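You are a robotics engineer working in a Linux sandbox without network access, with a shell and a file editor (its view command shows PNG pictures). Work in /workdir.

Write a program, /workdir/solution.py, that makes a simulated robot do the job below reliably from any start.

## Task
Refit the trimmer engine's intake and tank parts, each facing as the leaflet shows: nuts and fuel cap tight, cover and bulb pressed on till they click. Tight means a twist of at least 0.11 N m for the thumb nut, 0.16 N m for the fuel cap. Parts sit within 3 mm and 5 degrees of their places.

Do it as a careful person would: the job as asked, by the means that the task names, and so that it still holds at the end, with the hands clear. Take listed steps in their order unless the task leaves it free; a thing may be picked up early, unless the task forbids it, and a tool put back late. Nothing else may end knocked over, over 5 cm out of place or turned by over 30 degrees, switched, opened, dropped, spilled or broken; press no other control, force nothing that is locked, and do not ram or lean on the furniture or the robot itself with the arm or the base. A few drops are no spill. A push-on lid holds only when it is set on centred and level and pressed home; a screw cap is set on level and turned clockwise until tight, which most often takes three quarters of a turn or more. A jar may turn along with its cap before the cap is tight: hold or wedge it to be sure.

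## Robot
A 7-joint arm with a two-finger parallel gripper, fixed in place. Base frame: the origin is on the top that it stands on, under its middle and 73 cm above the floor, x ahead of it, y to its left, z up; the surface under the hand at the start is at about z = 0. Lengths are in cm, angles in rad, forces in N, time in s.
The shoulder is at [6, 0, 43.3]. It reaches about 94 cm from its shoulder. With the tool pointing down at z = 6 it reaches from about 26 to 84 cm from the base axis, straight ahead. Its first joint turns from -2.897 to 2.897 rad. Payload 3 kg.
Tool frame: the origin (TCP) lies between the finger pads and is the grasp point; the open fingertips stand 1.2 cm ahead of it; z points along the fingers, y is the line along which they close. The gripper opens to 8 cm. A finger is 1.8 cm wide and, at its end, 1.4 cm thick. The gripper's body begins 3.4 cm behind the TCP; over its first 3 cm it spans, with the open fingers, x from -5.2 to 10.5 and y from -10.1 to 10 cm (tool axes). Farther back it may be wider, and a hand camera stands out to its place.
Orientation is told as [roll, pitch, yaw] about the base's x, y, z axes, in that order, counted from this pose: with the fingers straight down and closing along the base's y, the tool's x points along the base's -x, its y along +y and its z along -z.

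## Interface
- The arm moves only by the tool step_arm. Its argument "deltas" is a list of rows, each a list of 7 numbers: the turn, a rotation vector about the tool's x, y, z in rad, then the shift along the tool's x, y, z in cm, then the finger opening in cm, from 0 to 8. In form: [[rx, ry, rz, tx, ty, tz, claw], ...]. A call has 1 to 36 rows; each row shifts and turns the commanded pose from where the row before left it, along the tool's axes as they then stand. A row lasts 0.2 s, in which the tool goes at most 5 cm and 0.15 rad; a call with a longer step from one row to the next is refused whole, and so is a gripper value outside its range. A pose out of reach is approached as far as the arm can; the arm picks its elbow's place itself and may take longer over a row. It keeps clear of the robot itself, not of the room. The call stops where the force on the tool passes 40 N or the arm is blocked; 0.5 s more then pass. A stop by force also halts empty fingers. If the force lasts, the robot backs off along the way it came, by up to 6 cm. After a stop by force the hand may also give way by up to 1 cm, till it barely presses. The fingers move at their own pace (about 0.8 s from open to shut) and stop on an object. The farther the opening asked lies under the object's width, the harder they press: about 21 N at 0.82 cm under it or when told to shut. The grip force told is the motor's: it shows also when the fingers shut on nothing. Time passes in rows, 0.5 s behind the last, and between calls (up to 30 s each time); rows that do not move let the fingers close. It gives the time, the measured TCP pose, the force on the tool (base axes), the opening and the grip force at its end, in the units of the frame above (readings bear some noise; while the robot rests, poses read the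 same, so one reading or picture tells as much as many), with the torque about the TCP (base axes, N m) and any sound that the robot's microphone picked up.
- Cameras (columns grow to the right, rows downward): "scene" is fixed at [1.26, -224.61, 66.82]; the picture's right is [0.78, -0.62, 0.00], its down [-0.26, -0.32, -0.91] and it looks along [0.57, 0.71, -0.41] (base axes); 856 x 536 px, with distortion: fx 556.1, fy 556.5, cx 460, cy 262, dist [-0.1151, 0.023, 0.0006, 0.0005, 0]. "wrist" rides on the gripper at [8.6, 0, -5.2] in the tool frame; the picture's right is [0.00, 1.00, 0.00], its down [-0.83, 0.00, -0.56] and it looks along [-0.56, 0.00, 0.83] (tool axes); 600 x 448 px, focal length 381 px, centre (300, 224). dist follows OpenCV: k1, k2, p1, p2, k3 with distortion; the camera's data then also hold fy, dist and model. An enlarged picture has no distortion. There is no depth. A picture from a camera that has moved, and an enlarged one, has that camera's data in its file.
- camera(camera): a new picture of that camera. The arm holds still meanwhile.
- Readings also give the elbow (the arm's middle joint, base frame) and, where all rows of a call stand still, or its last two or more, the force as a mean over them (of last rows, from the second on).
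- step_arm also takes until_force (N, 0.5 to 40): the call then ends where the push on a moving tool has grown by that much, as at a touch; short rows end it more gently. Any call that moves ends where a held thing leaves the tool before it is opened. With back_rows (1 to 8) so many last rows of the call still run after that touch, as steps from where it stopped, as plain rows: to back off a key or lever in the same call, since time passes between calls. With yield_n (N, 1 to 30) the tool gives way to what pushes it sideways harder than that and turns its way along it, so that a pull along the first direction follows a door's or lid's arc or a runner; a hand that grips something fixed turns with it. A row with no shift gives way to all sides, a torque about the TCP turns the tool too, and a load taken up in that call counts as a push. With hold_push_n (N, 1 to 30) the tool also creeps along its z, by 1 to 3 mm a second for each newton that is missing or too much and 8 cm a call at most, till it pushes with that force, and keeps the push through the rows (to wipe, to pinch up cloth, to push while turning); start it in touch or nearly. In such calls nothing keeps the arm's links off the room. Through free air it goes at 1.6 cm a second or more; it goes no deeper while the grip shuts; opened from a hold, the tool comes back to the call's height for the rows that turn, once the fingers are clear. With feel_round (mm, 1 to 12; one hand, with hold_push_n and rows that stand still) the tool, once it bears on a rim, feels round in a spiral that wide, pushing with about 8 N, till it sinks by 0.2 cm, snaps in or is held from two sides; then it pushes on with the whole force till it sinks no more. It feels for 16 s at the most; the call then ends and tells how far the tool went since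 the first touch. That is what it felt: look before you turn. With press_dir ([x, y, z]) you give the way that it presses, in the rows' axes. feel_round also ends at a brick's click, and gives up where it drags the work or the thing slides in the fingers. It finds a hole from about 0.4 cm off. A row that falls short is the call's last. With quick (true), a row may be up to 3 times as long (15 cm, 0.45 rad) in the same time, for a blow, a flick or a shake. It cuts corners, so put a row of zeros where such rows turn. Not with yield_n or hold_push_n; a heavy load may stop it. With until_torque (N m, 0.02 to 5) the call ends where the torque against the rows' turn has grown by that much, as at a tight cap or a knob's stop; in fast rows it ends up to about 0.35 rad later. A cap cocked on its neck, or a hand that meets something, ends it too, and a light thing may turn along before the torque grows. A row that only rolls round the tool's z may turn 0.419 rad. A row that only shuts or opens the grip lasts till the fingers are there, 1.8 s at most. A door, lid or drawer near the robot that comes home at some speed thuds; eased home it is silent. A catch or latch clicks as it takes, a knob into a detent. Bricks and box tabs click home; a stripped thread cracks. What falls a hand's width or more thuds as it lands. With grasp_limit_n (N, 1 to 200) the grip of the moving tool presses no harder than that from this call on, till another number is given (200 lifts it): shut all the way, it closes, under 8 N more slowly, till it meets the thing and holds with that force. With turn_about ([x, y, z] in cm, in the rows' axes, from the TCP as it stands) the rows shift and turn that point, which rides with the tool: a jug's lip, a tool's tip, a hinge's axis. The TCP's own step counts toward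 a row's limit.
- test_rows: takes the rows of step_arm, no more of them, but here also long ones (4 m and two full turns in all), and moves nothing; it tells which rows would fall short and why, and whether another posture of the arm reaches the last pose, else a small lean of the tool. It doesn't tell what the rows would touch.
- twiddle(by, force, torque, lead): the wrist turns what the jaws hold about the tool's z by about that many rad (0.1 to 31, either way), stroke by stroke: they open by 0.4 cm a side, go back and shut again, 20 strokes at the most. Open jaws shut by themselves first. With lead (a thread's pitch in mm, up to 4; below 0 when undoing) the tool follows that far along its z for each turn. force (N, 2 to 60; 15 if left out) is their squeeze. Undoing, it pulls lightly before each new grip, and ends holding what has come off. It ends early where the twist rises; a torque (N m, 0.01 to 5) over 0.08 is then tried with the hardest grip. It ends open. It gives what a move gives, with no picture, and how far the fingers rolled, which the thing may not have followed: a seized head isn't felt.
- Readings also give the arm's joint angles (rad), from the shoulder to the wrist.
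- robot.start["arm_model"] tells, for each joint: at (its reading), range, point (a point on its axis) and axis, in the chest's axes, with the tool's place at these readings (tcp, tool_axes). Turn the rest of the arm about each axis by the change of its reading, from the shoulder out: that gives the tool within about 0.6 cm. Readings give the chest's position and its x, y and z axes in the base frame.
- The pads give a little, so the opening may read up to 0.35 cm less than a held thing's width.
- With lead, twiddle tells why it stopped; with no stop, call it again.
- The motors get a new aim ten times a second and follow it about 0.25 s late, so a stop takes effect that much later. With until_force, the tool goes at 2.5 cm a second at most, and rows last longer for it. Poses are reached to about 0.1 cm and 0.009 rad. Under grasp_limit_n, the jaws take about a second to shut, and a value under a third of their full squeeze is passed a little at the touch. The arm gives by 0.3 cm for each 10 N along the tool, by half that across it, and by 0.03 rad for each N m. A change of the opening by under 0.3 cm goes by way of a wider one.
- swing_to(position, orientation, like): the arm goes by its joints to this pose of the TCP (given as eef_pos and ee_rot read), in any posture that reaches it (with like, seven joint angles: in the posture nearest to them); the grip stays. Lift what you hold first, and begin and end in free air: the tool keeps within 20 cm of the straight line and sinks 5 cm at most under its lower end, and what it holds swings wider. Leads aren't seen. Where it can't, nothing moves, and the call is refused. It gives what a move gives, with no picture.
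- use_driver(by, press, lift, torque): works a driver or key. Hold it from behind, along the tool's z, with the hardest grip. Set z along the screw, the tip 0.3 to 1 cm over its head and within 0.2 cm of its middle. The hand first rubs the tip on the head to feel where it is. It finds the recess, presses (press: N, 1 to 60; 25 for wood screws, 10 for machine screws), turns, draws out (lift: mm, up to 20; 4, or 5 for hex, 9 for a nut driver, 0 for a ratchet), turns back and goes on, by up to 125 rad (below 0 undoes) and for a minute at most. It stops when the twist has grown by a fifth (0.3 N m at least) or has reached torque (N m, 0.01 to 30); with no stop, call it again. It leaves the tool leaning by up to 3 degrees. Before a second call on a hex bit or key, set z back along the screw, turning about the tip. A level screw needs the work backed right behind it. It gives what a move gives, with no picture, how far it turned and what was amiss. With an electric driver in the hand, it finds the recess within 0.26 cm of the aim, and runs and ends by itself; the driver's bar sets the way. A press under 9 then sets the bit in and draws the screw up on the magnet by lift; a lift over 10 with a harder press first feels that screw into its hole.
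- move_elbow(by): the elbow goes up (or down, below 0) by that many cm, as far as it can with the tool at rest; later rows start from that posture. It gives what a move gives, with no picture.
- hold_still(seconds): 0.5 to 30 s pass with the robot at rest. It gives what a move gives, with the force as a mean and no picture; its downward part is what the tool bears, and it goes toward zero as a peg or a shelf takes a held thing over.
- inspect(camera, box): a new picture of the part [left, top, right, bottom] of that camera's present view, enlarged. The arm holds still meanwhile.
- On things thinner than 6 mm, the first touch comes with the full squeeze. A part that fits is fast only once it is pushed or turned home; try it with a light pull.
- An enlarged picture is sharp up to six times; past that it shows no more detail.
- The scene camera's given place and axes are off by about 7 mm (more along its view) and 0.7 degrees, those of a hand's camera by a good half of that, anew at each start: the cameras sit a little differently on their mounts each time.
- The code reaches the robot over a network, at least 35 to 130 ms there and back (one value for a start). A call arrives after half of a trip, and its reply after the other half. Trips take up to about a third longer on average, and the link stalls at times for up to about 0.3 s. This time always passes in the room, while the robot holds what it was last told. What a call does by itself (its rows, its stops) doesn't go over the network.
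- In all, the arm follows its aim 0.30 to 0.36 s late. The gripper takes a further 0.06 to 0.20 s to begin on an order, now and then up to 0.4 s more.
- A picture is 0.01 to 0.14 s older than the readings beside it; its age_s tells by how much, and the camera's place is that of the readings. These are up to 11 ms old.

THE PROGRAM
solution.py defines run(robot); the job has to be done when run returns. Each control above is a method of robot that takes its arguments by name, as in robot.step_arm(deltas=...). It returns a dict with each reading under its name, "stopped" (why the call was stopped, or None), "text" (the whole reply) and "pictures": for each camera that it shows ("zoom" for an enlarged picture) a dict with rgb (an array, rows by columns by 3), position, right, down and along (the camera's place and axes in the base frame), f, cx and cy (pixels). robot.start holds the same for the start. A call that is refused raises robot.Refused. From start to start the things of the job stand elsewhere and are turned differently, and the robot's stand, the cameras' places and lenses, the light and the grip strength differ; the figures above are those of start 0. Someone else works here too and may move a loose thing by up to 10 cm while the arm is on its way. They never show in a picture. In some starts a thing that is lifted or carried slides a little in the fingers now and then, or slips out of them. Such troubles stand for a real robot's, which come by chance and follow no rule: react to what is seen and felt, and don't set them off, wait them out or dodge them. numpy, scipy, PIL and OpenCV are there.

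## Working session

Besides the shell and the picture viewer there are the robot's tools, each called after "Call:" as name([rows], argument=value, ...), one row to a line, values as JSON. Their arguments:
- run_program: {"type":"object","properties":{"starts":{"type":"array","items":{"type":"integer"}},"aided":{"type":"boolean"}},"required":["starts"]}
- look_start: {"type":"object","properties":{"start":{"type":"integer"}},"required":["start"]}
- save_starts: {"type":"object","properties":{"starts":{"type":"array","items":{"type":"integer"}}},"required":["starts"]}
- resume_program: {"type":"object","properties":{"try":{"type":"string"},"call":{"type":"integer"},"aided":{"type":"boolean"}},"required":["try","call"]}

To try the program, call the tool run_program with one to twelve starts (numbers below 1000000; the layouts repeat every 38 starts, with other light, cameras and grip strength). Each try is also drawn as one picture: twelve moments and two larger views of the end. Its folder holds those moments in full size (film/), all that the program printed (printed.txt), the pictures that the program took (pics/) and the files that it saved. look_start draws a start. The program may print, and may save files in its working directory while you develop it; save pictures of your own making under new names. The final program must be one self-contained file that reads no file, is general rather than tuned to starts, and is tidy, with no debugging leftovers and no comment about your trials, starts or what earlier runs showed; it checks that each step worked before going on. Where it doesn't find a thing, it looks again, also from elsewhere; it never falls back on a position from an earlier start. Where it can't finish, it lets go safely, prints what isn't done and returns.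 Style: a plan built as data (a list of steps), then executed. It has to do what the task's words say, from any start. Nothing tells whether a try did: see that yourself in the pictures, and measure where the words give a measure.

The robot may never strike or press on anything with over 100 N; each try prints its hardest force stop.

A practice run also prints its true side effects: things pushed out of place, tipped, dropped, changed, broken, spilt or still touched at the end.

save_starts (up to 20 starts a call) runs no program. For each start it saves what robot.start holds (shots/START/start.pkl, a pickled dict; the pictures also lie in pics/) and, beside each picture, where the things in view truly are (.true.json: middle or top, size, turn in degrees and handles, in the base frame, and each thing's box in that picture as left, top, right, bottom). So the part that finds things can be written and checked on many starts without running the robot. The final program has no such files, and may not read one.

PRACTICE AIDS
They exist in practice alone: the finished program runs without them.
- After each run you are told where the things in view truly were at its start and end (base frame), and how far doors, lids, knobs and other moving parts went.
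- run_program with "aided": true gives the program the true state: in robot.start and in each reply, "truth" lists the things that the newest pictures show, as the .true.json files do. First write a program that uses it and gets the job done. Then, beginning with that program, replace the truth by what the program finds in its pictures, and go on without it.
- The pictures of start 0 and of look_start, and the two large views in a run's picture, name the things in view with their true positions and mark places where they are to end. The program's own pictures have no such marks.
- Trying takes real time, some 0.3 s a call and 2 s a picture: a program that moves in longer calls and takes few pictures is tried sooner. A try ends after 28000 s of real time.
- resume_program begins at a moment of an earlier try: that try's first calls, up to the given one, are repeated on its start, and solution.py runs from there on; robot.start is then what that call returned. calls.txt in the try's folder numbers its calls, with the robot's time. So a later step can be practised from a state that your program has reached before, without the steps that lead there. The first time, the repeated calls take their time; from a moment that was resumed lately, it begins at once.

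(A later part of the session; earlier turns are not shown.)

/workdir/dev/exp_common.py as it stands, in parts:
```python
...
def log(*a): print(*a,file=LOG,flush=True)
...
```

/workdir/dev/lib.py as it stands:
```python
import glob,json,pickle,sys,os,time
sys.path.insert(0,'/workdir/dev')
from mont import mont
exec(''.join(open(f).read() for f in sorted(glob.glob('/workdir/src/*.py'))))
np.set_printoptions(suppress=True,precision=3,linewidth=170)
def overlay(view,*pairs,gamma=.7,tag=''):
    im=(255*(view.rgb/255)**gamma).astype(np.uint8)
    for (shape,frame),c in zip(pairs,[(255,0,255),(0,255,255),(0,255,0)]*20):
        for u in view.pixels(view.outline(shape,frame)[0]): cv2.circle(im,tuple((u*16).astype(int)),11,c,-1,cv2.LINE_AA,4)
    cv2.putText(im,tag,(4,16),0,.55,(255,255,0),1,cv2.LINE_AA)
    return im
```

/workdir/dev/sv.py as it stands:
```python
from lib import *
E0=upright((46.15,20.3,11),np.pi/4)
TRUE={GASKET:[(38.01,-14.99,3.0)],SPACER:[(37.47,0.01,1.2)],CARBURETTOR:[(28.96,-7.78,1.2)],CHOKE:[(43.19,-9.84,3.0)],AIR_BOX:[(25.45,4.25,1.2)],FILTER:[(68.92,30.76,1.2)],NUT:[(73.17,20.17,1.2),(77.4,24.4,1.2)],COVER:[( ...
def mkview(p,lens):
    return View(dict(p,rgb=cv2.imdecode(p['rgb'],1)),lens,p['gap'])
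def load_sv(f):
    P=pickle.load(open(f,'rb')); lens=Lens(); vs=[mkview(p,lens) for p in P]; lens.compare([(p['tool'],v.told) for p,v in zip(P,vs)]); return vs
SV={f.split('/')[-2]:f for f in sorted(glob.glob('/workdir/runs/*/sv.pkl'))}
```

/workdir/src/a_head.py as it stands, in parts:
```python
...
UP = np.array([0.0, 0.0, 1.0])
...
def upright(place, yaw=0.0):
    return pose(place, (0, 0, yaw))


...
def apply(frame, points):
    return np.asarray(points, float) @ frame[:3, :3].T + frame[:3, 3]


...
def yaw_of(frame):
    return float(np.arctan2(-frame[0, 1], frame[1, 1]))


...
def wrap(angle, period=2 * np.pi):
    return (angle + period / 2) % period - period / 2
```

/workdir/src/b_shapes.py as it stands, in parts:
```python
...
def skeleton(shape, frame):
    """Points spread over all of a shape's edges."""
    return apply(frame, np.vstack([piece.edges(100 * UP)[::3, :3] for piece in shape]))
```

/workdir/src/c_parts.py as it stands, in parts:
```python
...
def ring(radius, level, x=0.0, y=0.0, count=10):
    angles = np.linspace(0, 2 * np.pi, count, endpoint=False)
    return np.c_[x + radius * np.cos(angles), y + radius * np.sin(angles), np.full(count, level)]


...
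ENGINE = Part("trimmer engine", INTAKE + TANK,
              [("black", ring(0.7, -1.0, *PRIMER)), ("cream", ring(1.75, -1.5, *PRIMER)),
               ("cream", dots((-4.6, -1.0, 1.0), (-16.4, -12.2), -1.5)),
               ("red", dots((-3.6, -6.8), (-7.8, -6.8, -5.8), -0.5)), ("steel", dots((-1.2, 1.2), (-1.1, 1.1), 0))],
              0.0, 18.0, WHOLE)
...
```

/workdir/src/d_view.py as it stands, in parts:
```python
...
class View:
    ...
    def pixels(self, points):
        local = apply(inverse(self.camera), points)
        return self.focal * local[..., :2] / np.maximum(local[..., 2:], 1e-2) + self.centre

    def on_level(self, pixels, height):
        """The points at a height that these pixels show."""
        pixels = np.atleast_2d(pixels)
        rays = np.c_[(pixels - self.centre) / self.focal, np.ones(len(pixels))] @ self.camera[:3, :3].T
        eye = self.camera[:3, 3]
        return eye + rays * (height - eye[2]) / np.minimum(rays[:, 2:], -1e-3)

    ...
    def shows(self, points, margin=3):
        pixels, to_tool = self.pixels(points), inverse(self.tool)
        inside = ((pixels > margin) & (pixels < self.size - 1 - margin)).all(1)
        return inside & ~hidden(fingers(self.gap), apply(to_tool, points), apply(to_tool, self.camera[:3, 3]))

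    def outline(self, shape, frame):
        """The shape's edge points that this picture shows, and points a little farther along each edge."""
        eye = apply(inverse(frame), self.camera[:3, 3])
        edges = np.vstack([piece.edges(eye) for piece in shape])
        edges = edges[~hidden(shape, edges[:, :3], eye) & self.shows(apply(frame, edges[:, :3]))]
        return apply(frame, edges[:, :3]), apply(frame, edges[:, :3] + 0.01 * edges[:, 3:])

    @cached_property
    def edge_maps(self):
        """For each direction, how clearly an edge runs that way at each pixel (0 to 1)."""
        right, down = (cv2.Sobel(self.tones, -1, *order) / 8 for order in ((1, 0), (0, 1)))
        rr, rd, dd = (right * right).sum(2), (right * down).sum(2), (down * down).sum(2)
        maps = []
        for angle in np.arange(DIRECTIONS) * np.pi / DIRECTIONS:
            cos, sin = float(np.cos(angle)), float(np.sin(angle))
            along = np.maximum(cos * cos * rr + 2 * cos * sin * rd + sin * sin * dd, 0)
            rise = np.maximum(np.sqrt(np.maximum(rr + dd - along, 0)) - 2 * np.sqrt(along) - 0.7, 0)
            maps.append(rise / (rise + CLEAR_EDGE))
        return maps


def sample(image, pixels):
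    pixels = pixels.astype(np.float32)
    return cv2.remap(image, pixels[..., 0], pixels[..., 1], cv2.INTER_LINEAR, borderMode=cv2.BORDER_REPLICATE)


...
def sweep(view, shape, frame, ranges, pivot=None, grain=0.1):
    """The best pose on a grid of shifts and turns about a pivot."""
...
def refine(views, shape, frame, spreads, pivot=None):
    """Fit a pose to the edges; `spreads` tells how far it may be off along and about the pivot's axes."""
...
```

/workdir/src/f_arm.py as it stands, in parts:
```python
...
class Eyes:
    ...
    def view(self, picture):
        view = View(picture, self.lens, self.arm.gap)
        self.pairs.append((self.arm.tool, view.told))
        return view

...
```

View /workdir/pics/m.png

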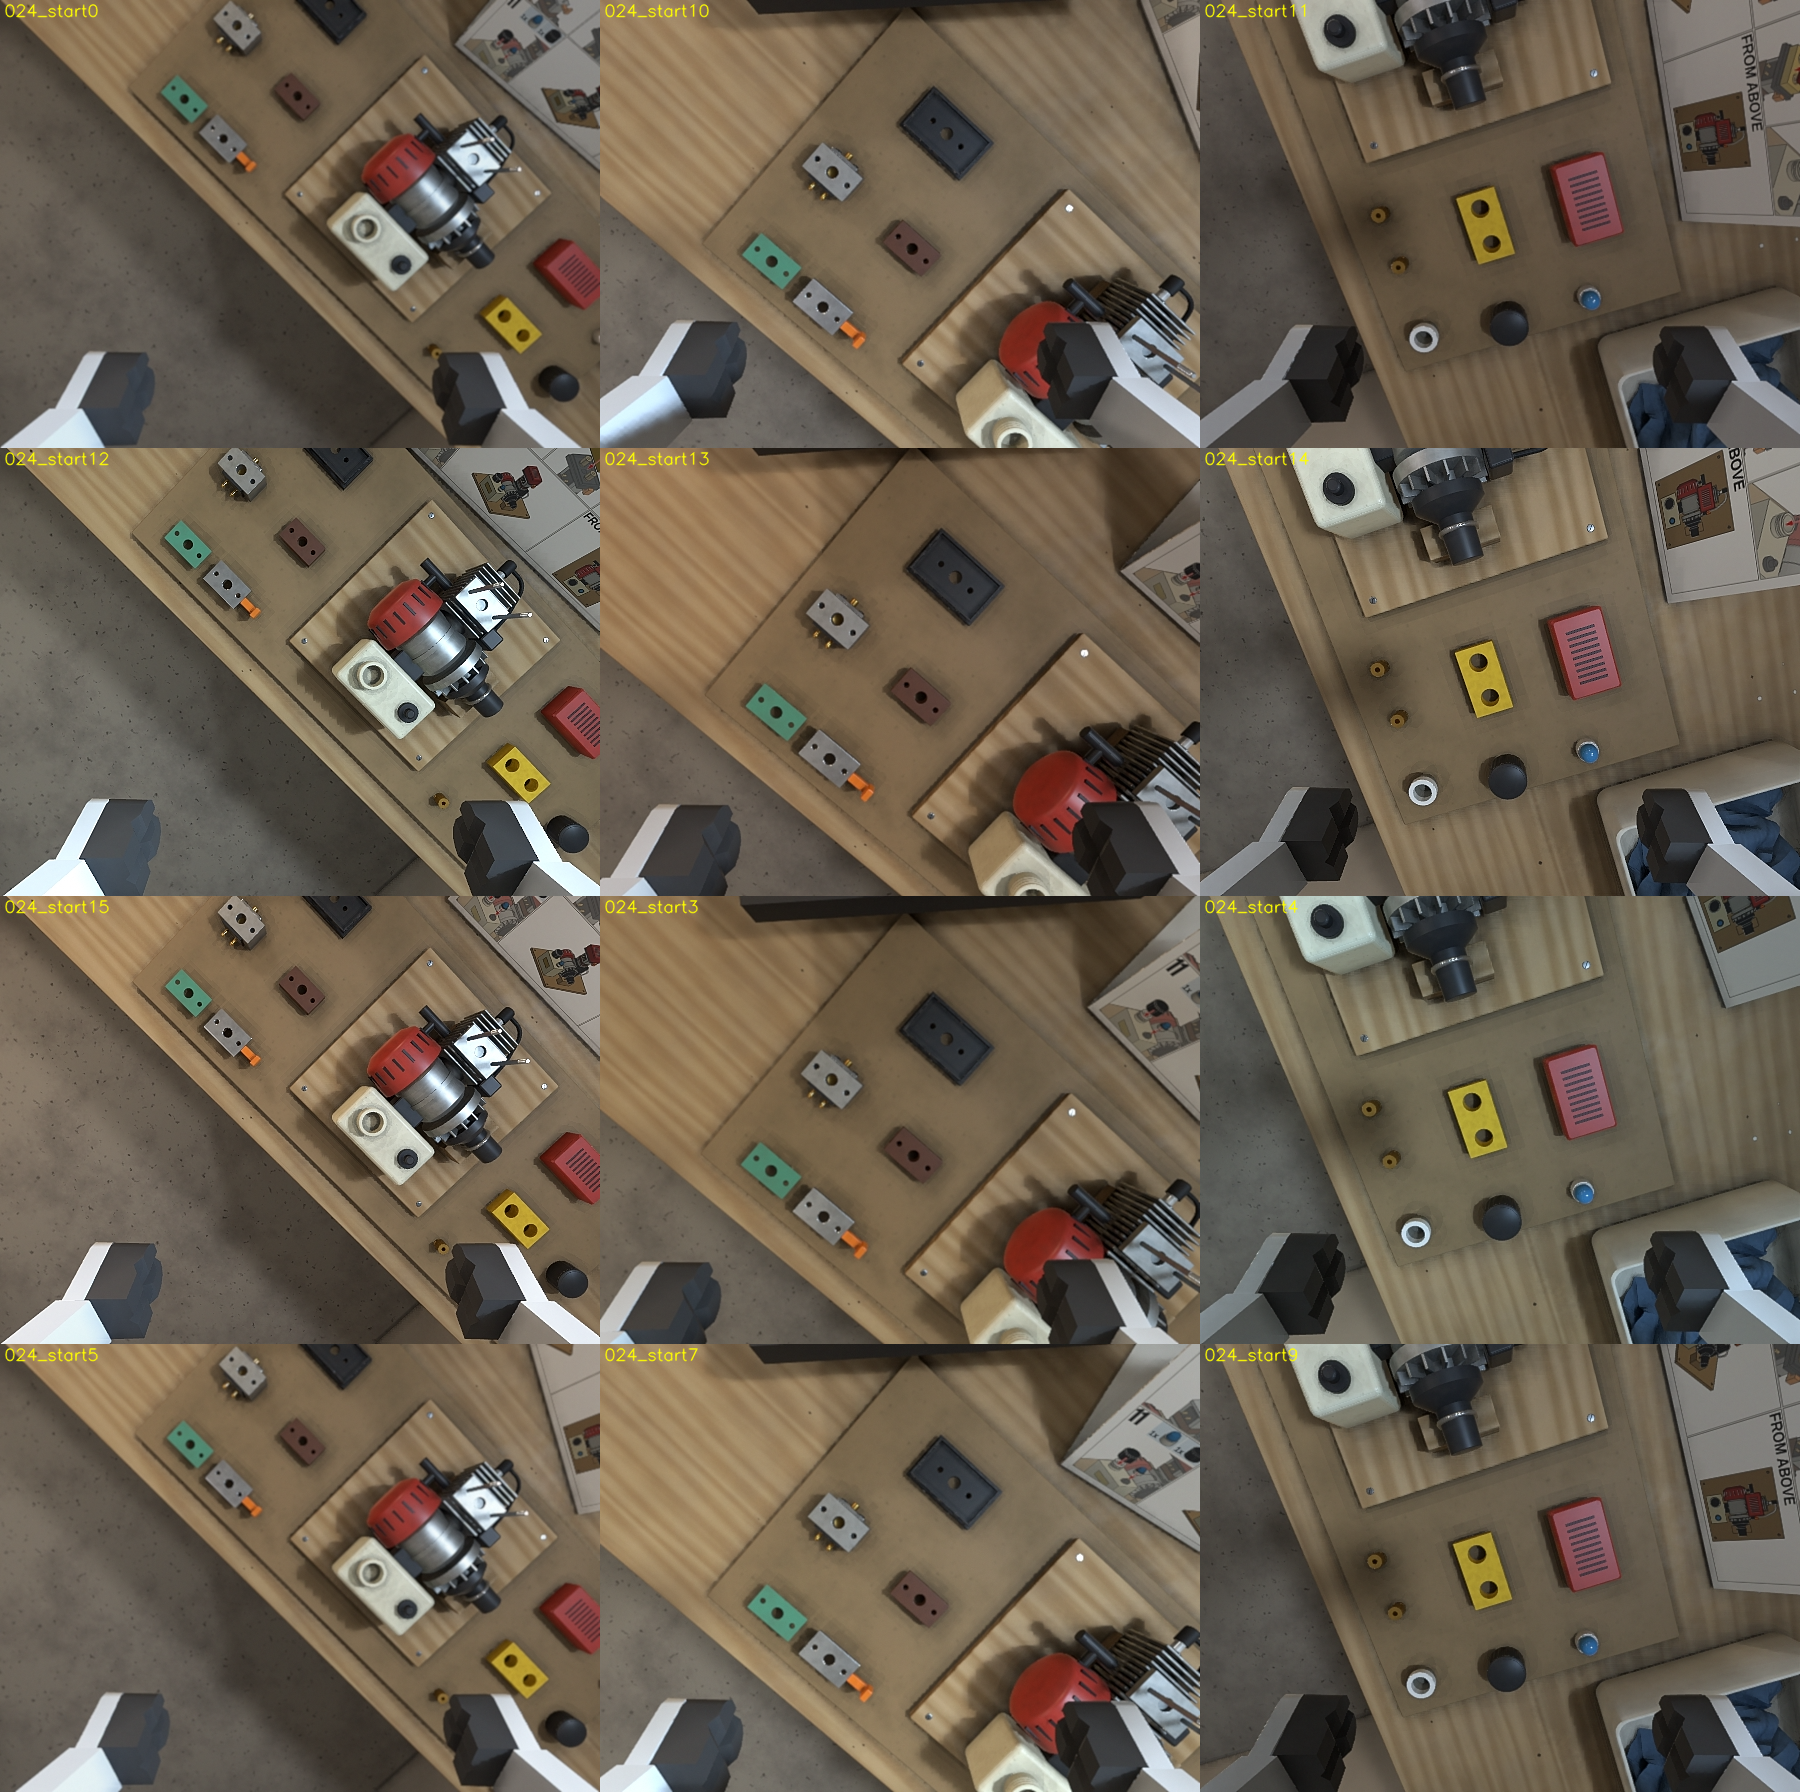

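```bash
cd /workdir/dev; cat > t4.py <<'EOF'
from sv import *
from collections import defaultdict
D=defaultdict(list)
def feats(v):
    l=np.log(v.rgb+8); return np.dstack([l[...,0]-l[...,1],l[...,2]-l[...,1],l.max(2)])
for k,f in SV.items():
    for v in load_sv(f):
        F=feats(v); m=(F[...,0]>0)&(F[...,0]<.35)&(F[...,1]<-.15)&(F[...,1]>-.55); ref=np.median(F[m],0); D['ref'].append(ref)
        for part,ps in TRUE.items():
            for p in ps:
                fr=upright(p,np.pi/4)
                if not v.shows(skeleton(part.shape,fr),8).all(): continue
                fr=sweep(v,part.shape,fr,(1.2,1.2,0,0,0,0)); fr=refine([v],part.shape,fr,(.2,.2,0,0,0,.02))
                for i,(c,pts) in enumerate(part.marks+([('board',ring(part.radius+.8,0))] if part is not ENGINE else [])):
                    s=sample(F,v.pixels(apply(fr,pts))[None])[0]-ref
                    D[(c,part.name if c!='board' else '',i if c!='board' else 0)]+=list(s)
for k in sorted(D,key=str):
    a=np.array(D[k]); print(k,len(a),*[np.round(np.percentile(a[:,j],[3,50,97]),2) for j in range(3)])
EOF
python3 t4.py
```

```text
('black', 'air box', 0) 144 [-0.25 -0.2  -0.14] [0.27 0.33 0.41] [-1.54 -0.94 -0.64]
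('black', 'air box', 1) 96 [-0.24 -0.22 -0.19] [0.31 0.34 0.37] [-0.88 -0.71 -0.53]
('black', 'fuel cap', 0) 120 [-0.23 -0.16 -0.13] [0.24 0.28 0.34] [-0.99 -0.81 -0.14]
('black', 'fuel cap', 1) 120 [-0.23 -0.19 -0.15] [0.27 0.3  0.33] [-0.92 -0.77 -0.45]
('black', 'trimmer engine', 0) 240 [-0.24 -0.2  -0.14] [0.23 0.32 0.35] [-1.29 -0.82 -0.48]
('blue', 'primer bulb', 0) 120 [-0.84 -0.77 -0.56] [0.5  0.58 0.61] [0.07 0.23 0.38]
('board', '', 0) 2170 [-0.16 -0.    0.04] [-0.07 -0.    0.2 ] [-0.6  -0.06  0.2 ]
('brass', 'carburettor', 1) 48 [-0.07  0.01  0.09] [-0.5  -0.23 -0.05] [-0.35  0.22  0.49]
('brass', 'thumb nut', 0) 370 [0.08 0.11 0.13] [-0.46 -0.42 -0.33] [-0.09  0.    0.07]
('cream', 'trimmer engine', 1) 240 [-0.18 -0.17 -0.16] [0.17 0.18 0.19] [0.35 0.47 0.56]
('cream', 'trimmer engine', 2) 144 [-0.17 -0.16 -0.14] [0.13 0.17 0.19] [0.25 0.5  0.59]
('green', 'intake gasket', 0) 288 [-0.68 -0.64 -0.59] [0.05 0.08 0.1 ] [0.05 0.11 0.19]
('maroon', 'spacer block', 0) 432 [0.11 0.16 0.21] [0.05 0.12 0.19] [-0.36 -0.31 -0.23]
('orange', 'choke plate', 1) 108 [0.41 0.44 0.56] [-0.77 -0.61 -0.5 ] [0.29 0.51 0.58]
('red', 'filter cover', 0) 144 [0.25 0.39 0.48] [0.27 0.29 0.32] [0.23 0.29 0.35]
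('red', 'trimmer engine', 3) 144 [0.34 0.7  0.79] [0.09 0.13 0.31] [0.15 0.22 0.31]
('steel', 'carburettor', 0) 144 [-0.18 -0.16 -0.14] [0.23 0.25 0.27] [0.04 0.09 0.17]
('steel', 'choke plate', 0) 432 [-0.17 -0.14 -0.09] [0.17 0.23 0.27] [-0.06  0.06  0.37]
('steel', 'trimmer engine', 4) 96 [-0.25 -0.23 -0.14] [0.23 0.3  0.32] [-0.44  0.54  0.78]
('white', 'fuel strainer', 0) 120 [-0.17 -0.17 -0.16] [0.23 0.25 0.26] [0.54 0.61 0.73]
('yellow', 'air filter', 0) 144 [0.01 0.01 0.02] [-0.87 -0.84 -0.81] [0.41 0.46 0.5 ]
ref 48 [0.07 0.14 0.18] [-0.28 -0.24 -0.21] [4.68 4.8  4.92]
```

```bash
cd /workdir; cat > src/e_find.py <<'EOF'
# ---------------------------------------------------------------- finding by colour

# Logs of red to green, of blue to green and of the brightness, against the bench's wood: middles, then spreads.
COLOURS = {
    "black": ((-0.19, 0.31, -1.0), (0.12, 0.15, 0.7)),
    "steel": ((-0.17, 0.26, 0.2), (0.11, 0.12, 0.6)),
    "white": ((-0.17, 0.25, 0.6), (0.10, 0.12, 0.4)),
    "cream": ((-0.16, 0.17, 0.5), (0.09, 0.10, 0.4)),
    "green": ((-0.64, 0.08, 0.1), (0.25, 0.15, 0.7)),
    "blue": ((-0.72, 0.58, 0.2), (0.30, 0.20, 0.5)),
    "yellow": ((0.02, -0.84, 0.4), (0.12, 0.30, 0.6)),
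    "brass": ((0.08, -0.42, 0.0), (0.16, 0.25, 0.9)),
    "orange": ((0.46, -0.62, 0.4), (0.22, 0.35, 0.6)),
    "maroon": ((0.17, 0.13, -0.35), (0.11, 0.11, 0.45)),
    "red": ((0.55, 0.22, 0.2), (0.33, 0.18, 0.55)),
}
CELL = 0.25


def likeness(view, colour):
    middle, spread = np.array(COLOURS[colour], np.float32)
    return 1 / (1 + (((view.hues - middle) / spread) ** 2).sum(2) ** 3)


def surround(part):
    """Points a little outside a part's top, where its colour must have ended."""
    top = part.marks[0][1]
    return top * (*(1 + 1.1 / np.abs(top[:, :2]).max(0)), 1)


def sightings(view, part, height, count=3):
    """The likeliest upright poses of a part at a height, by its colours alone, with their scores."""
    middle = view.on_level(view.size / 2, height)[0]
    span = min(np.abs(view.on_level(view.size * [[0, 0], [0, 1], [1, 0], [1, 1]], height) - middle).max(), 45)
    steps = np.arange(-span, span, CELL)
    grid = middle + np.stack(np.meshgrid(steps, steps, 0, indexing="ij"), -1)[:, :, 0]
    layers = []
    for colour, points in [*part.marks, (part.marks[0][0], surround(part))]:
        spots = grid + points[0, 2] * UP
        seen = view.shows(spots.reshape(-1, 3)).reshape(grid.shape[:2])
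        layers.append((sample(likeness(view, colour), view.pixels(spots)) * seen, points))
    outside, points = layers.pop()
    if part is not ENGINE:
        layers.append((seen - outside, points))
    best, yaws = np.zeros(grid.shape[:2], np.float32), np.zeros(grid.shape[:2])
    for yaw in np.arange(0, part.period or 0.01, max(0.4 / part.radius, 0.03)):
        scores = 1.0
        for layer, points in layers:
            cells = np.rint(apply(upright((0, 0, 0), yaw), points)[:, :2] / CELL).astype(int)
            scores = scores * (0.1 + 0.9 * sum(np.roll(layer, -cell, (0, 1)) for cell in cells) / len(cells))
        yaws[scores > best] = yaw
        best = np.maximum(best, scores)
    found = []
    for _ in range(count):
        cell = np.unravel_index(cv2.GaussianBlur(best, (0, 0), 0.6).argmax(), best.shape)
        found.append((float(best[cell]), upright(grid[cell], yaws[cell])))
        best[np.linalg.norm(grid - grid[cell], axis=2) < min(part.radius, 3) + 0.5] = 0
    return found


EOF
python3 - <<'EOF'
import re
p='/workdir/src/d_view.py'; s=open(p).read()
s=s.replace('''    @cached_property
    def edge_maps''','''    @cached_property
    def hues(self):
        logs = np.log(self.rgb + 8)
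        red, blue = logs[..., 0] - logs[..., 1], logs[..., 2] - logs[..., 1]
        hues = np.dstack([red, blue, logs.max(2)])
        wood = (red > 0) & (red < 0.35) & (blue > -0.55) & (blue < -0.15)
        return hues - (np.median(hues[wood], 0) if wood.mean() > 0.05 else np.float32([0.14, -0.24, 4.8]))

    @cached_property
    def edge_maps''')
open(p,'w').write(s)
EOF
cd dev; cat > t5.py <<'EOF'
from sv import *
from collections import defaultdict
G=defaultdict(list);B=defaultdict(list);T=defaultdict(list)
for k,f in list(SV.items())[:int(sys.argv[1])]:
    for i,v in enumerate(load_sv(f)):
        for part,ps in TRUE.items():
            t=time.time(); S=sightings(v,part,ps[0][2]); T[part].append(time.time()-t)
            for p in ps:
                if v.shows(skeleton(part.shape,upright(p,np.pi/4)),12).all():
                    c=[(s,np.linalg.norm(fr[:3,3]-p),abs(np.degrees(wrap(yaw_of(fr)-np.pi/4,part.period or 1e-6)))) for s,fr in S if np.linalg.norm(fr[:3,3]-p)<1.6]
                    G[part].append(c[0] if c else (0,9,99))
                    if not c or c[0][2]>20: print('miss',k,i,part.name,c)
            B[part]+=[(round(s,2),fr[:2,3].round().tolist()) for s,fr in S if min(np.linalg.norm(fr[:3,3]-p) for p in ps)>=1.6]
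for part in TRUE:
    g=np.array(G[part]); print(part.name,len(g),'score',np.percentile(g[:,0],[0,50]).round(2),'err',g[:,1:].max(0).round(2),'false',sorted(B[part])[-2:],'t',round(np.mean(T[part]),2))
EOF
time python3 t5.py 12
```

```text
intake gasket 24 score [0.99 1.  ] err [1.27 3.61] false [(0.47, [41.0, -13.0]), (0.51, [40.0, -13.0])] t 0.2
spacer block 36 score [0.84 0.96] err [ 1.04 10.28] false [(0.47, [40.0, 3.0]), (0.5, [35.0, -2.0])] t 0.19
carburettor 12 score [0.38 0.71] err [1.05 3.61] false [(0.24, [30.0, 37.0]), (0.33, [26.0, 34.0])] t 0.31
choke plate 36 score [0.62 0.96] err [1.27 3.25] false [(0.24, [43.0, -7.0]), (0.25, [42.0, -6.0])] t 0.34
air box 12 score [0.86 0.94] err [0.92 3.48] false [(0.51, [56.0, 19.0]), (0.53, [55.0, 21.0])] t 0.3
air filter 12 score [0.99 1.  ] err [1.01 2.97] false [(0.55, [67.0, 31.0]), (0.55, [67.0, 31.0])] t 0.2
thumb nut 35 score [0.47 0.95] err [1.32 0.  ] false [(0.65, [72.0, 19.0]), (0.7, [25.0, 36.0])] t 0.16
filter cover 12 score [0.79 0.86] err [1.22 7.89] false [(0.7, [47.0, 14.0]), (0.74, [47.0, 12.0])] t 0.21
fuel strainer 12 score [0.98 1.  ] err [1.25 0.  ] false [(0.7, [60.0, 15.0]), (0.71, [60.0, 15.0])] t 0.17
fuel cap 12 score [0.74 0.83] err [1.05 0.  ] false [(0.69, [24.0, 2.0]), (0.71, [24.0, 3.0])] t 0.24
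primer bulb 12 score [0.98 0.99] err [1. 0.] false [(0.3, [20.0, 25.0]), (0.3, [26.0, 31.0])] t 0.16
trimmer engine 24 score [0.36 0.56] err [1.   3.75] false [(0.18, [49.0, 23.0]), (0.19, [48.0, 23.0])] t 0.54
real	2m26.373s
user	4m9.788s
sys	0m14.358s
```

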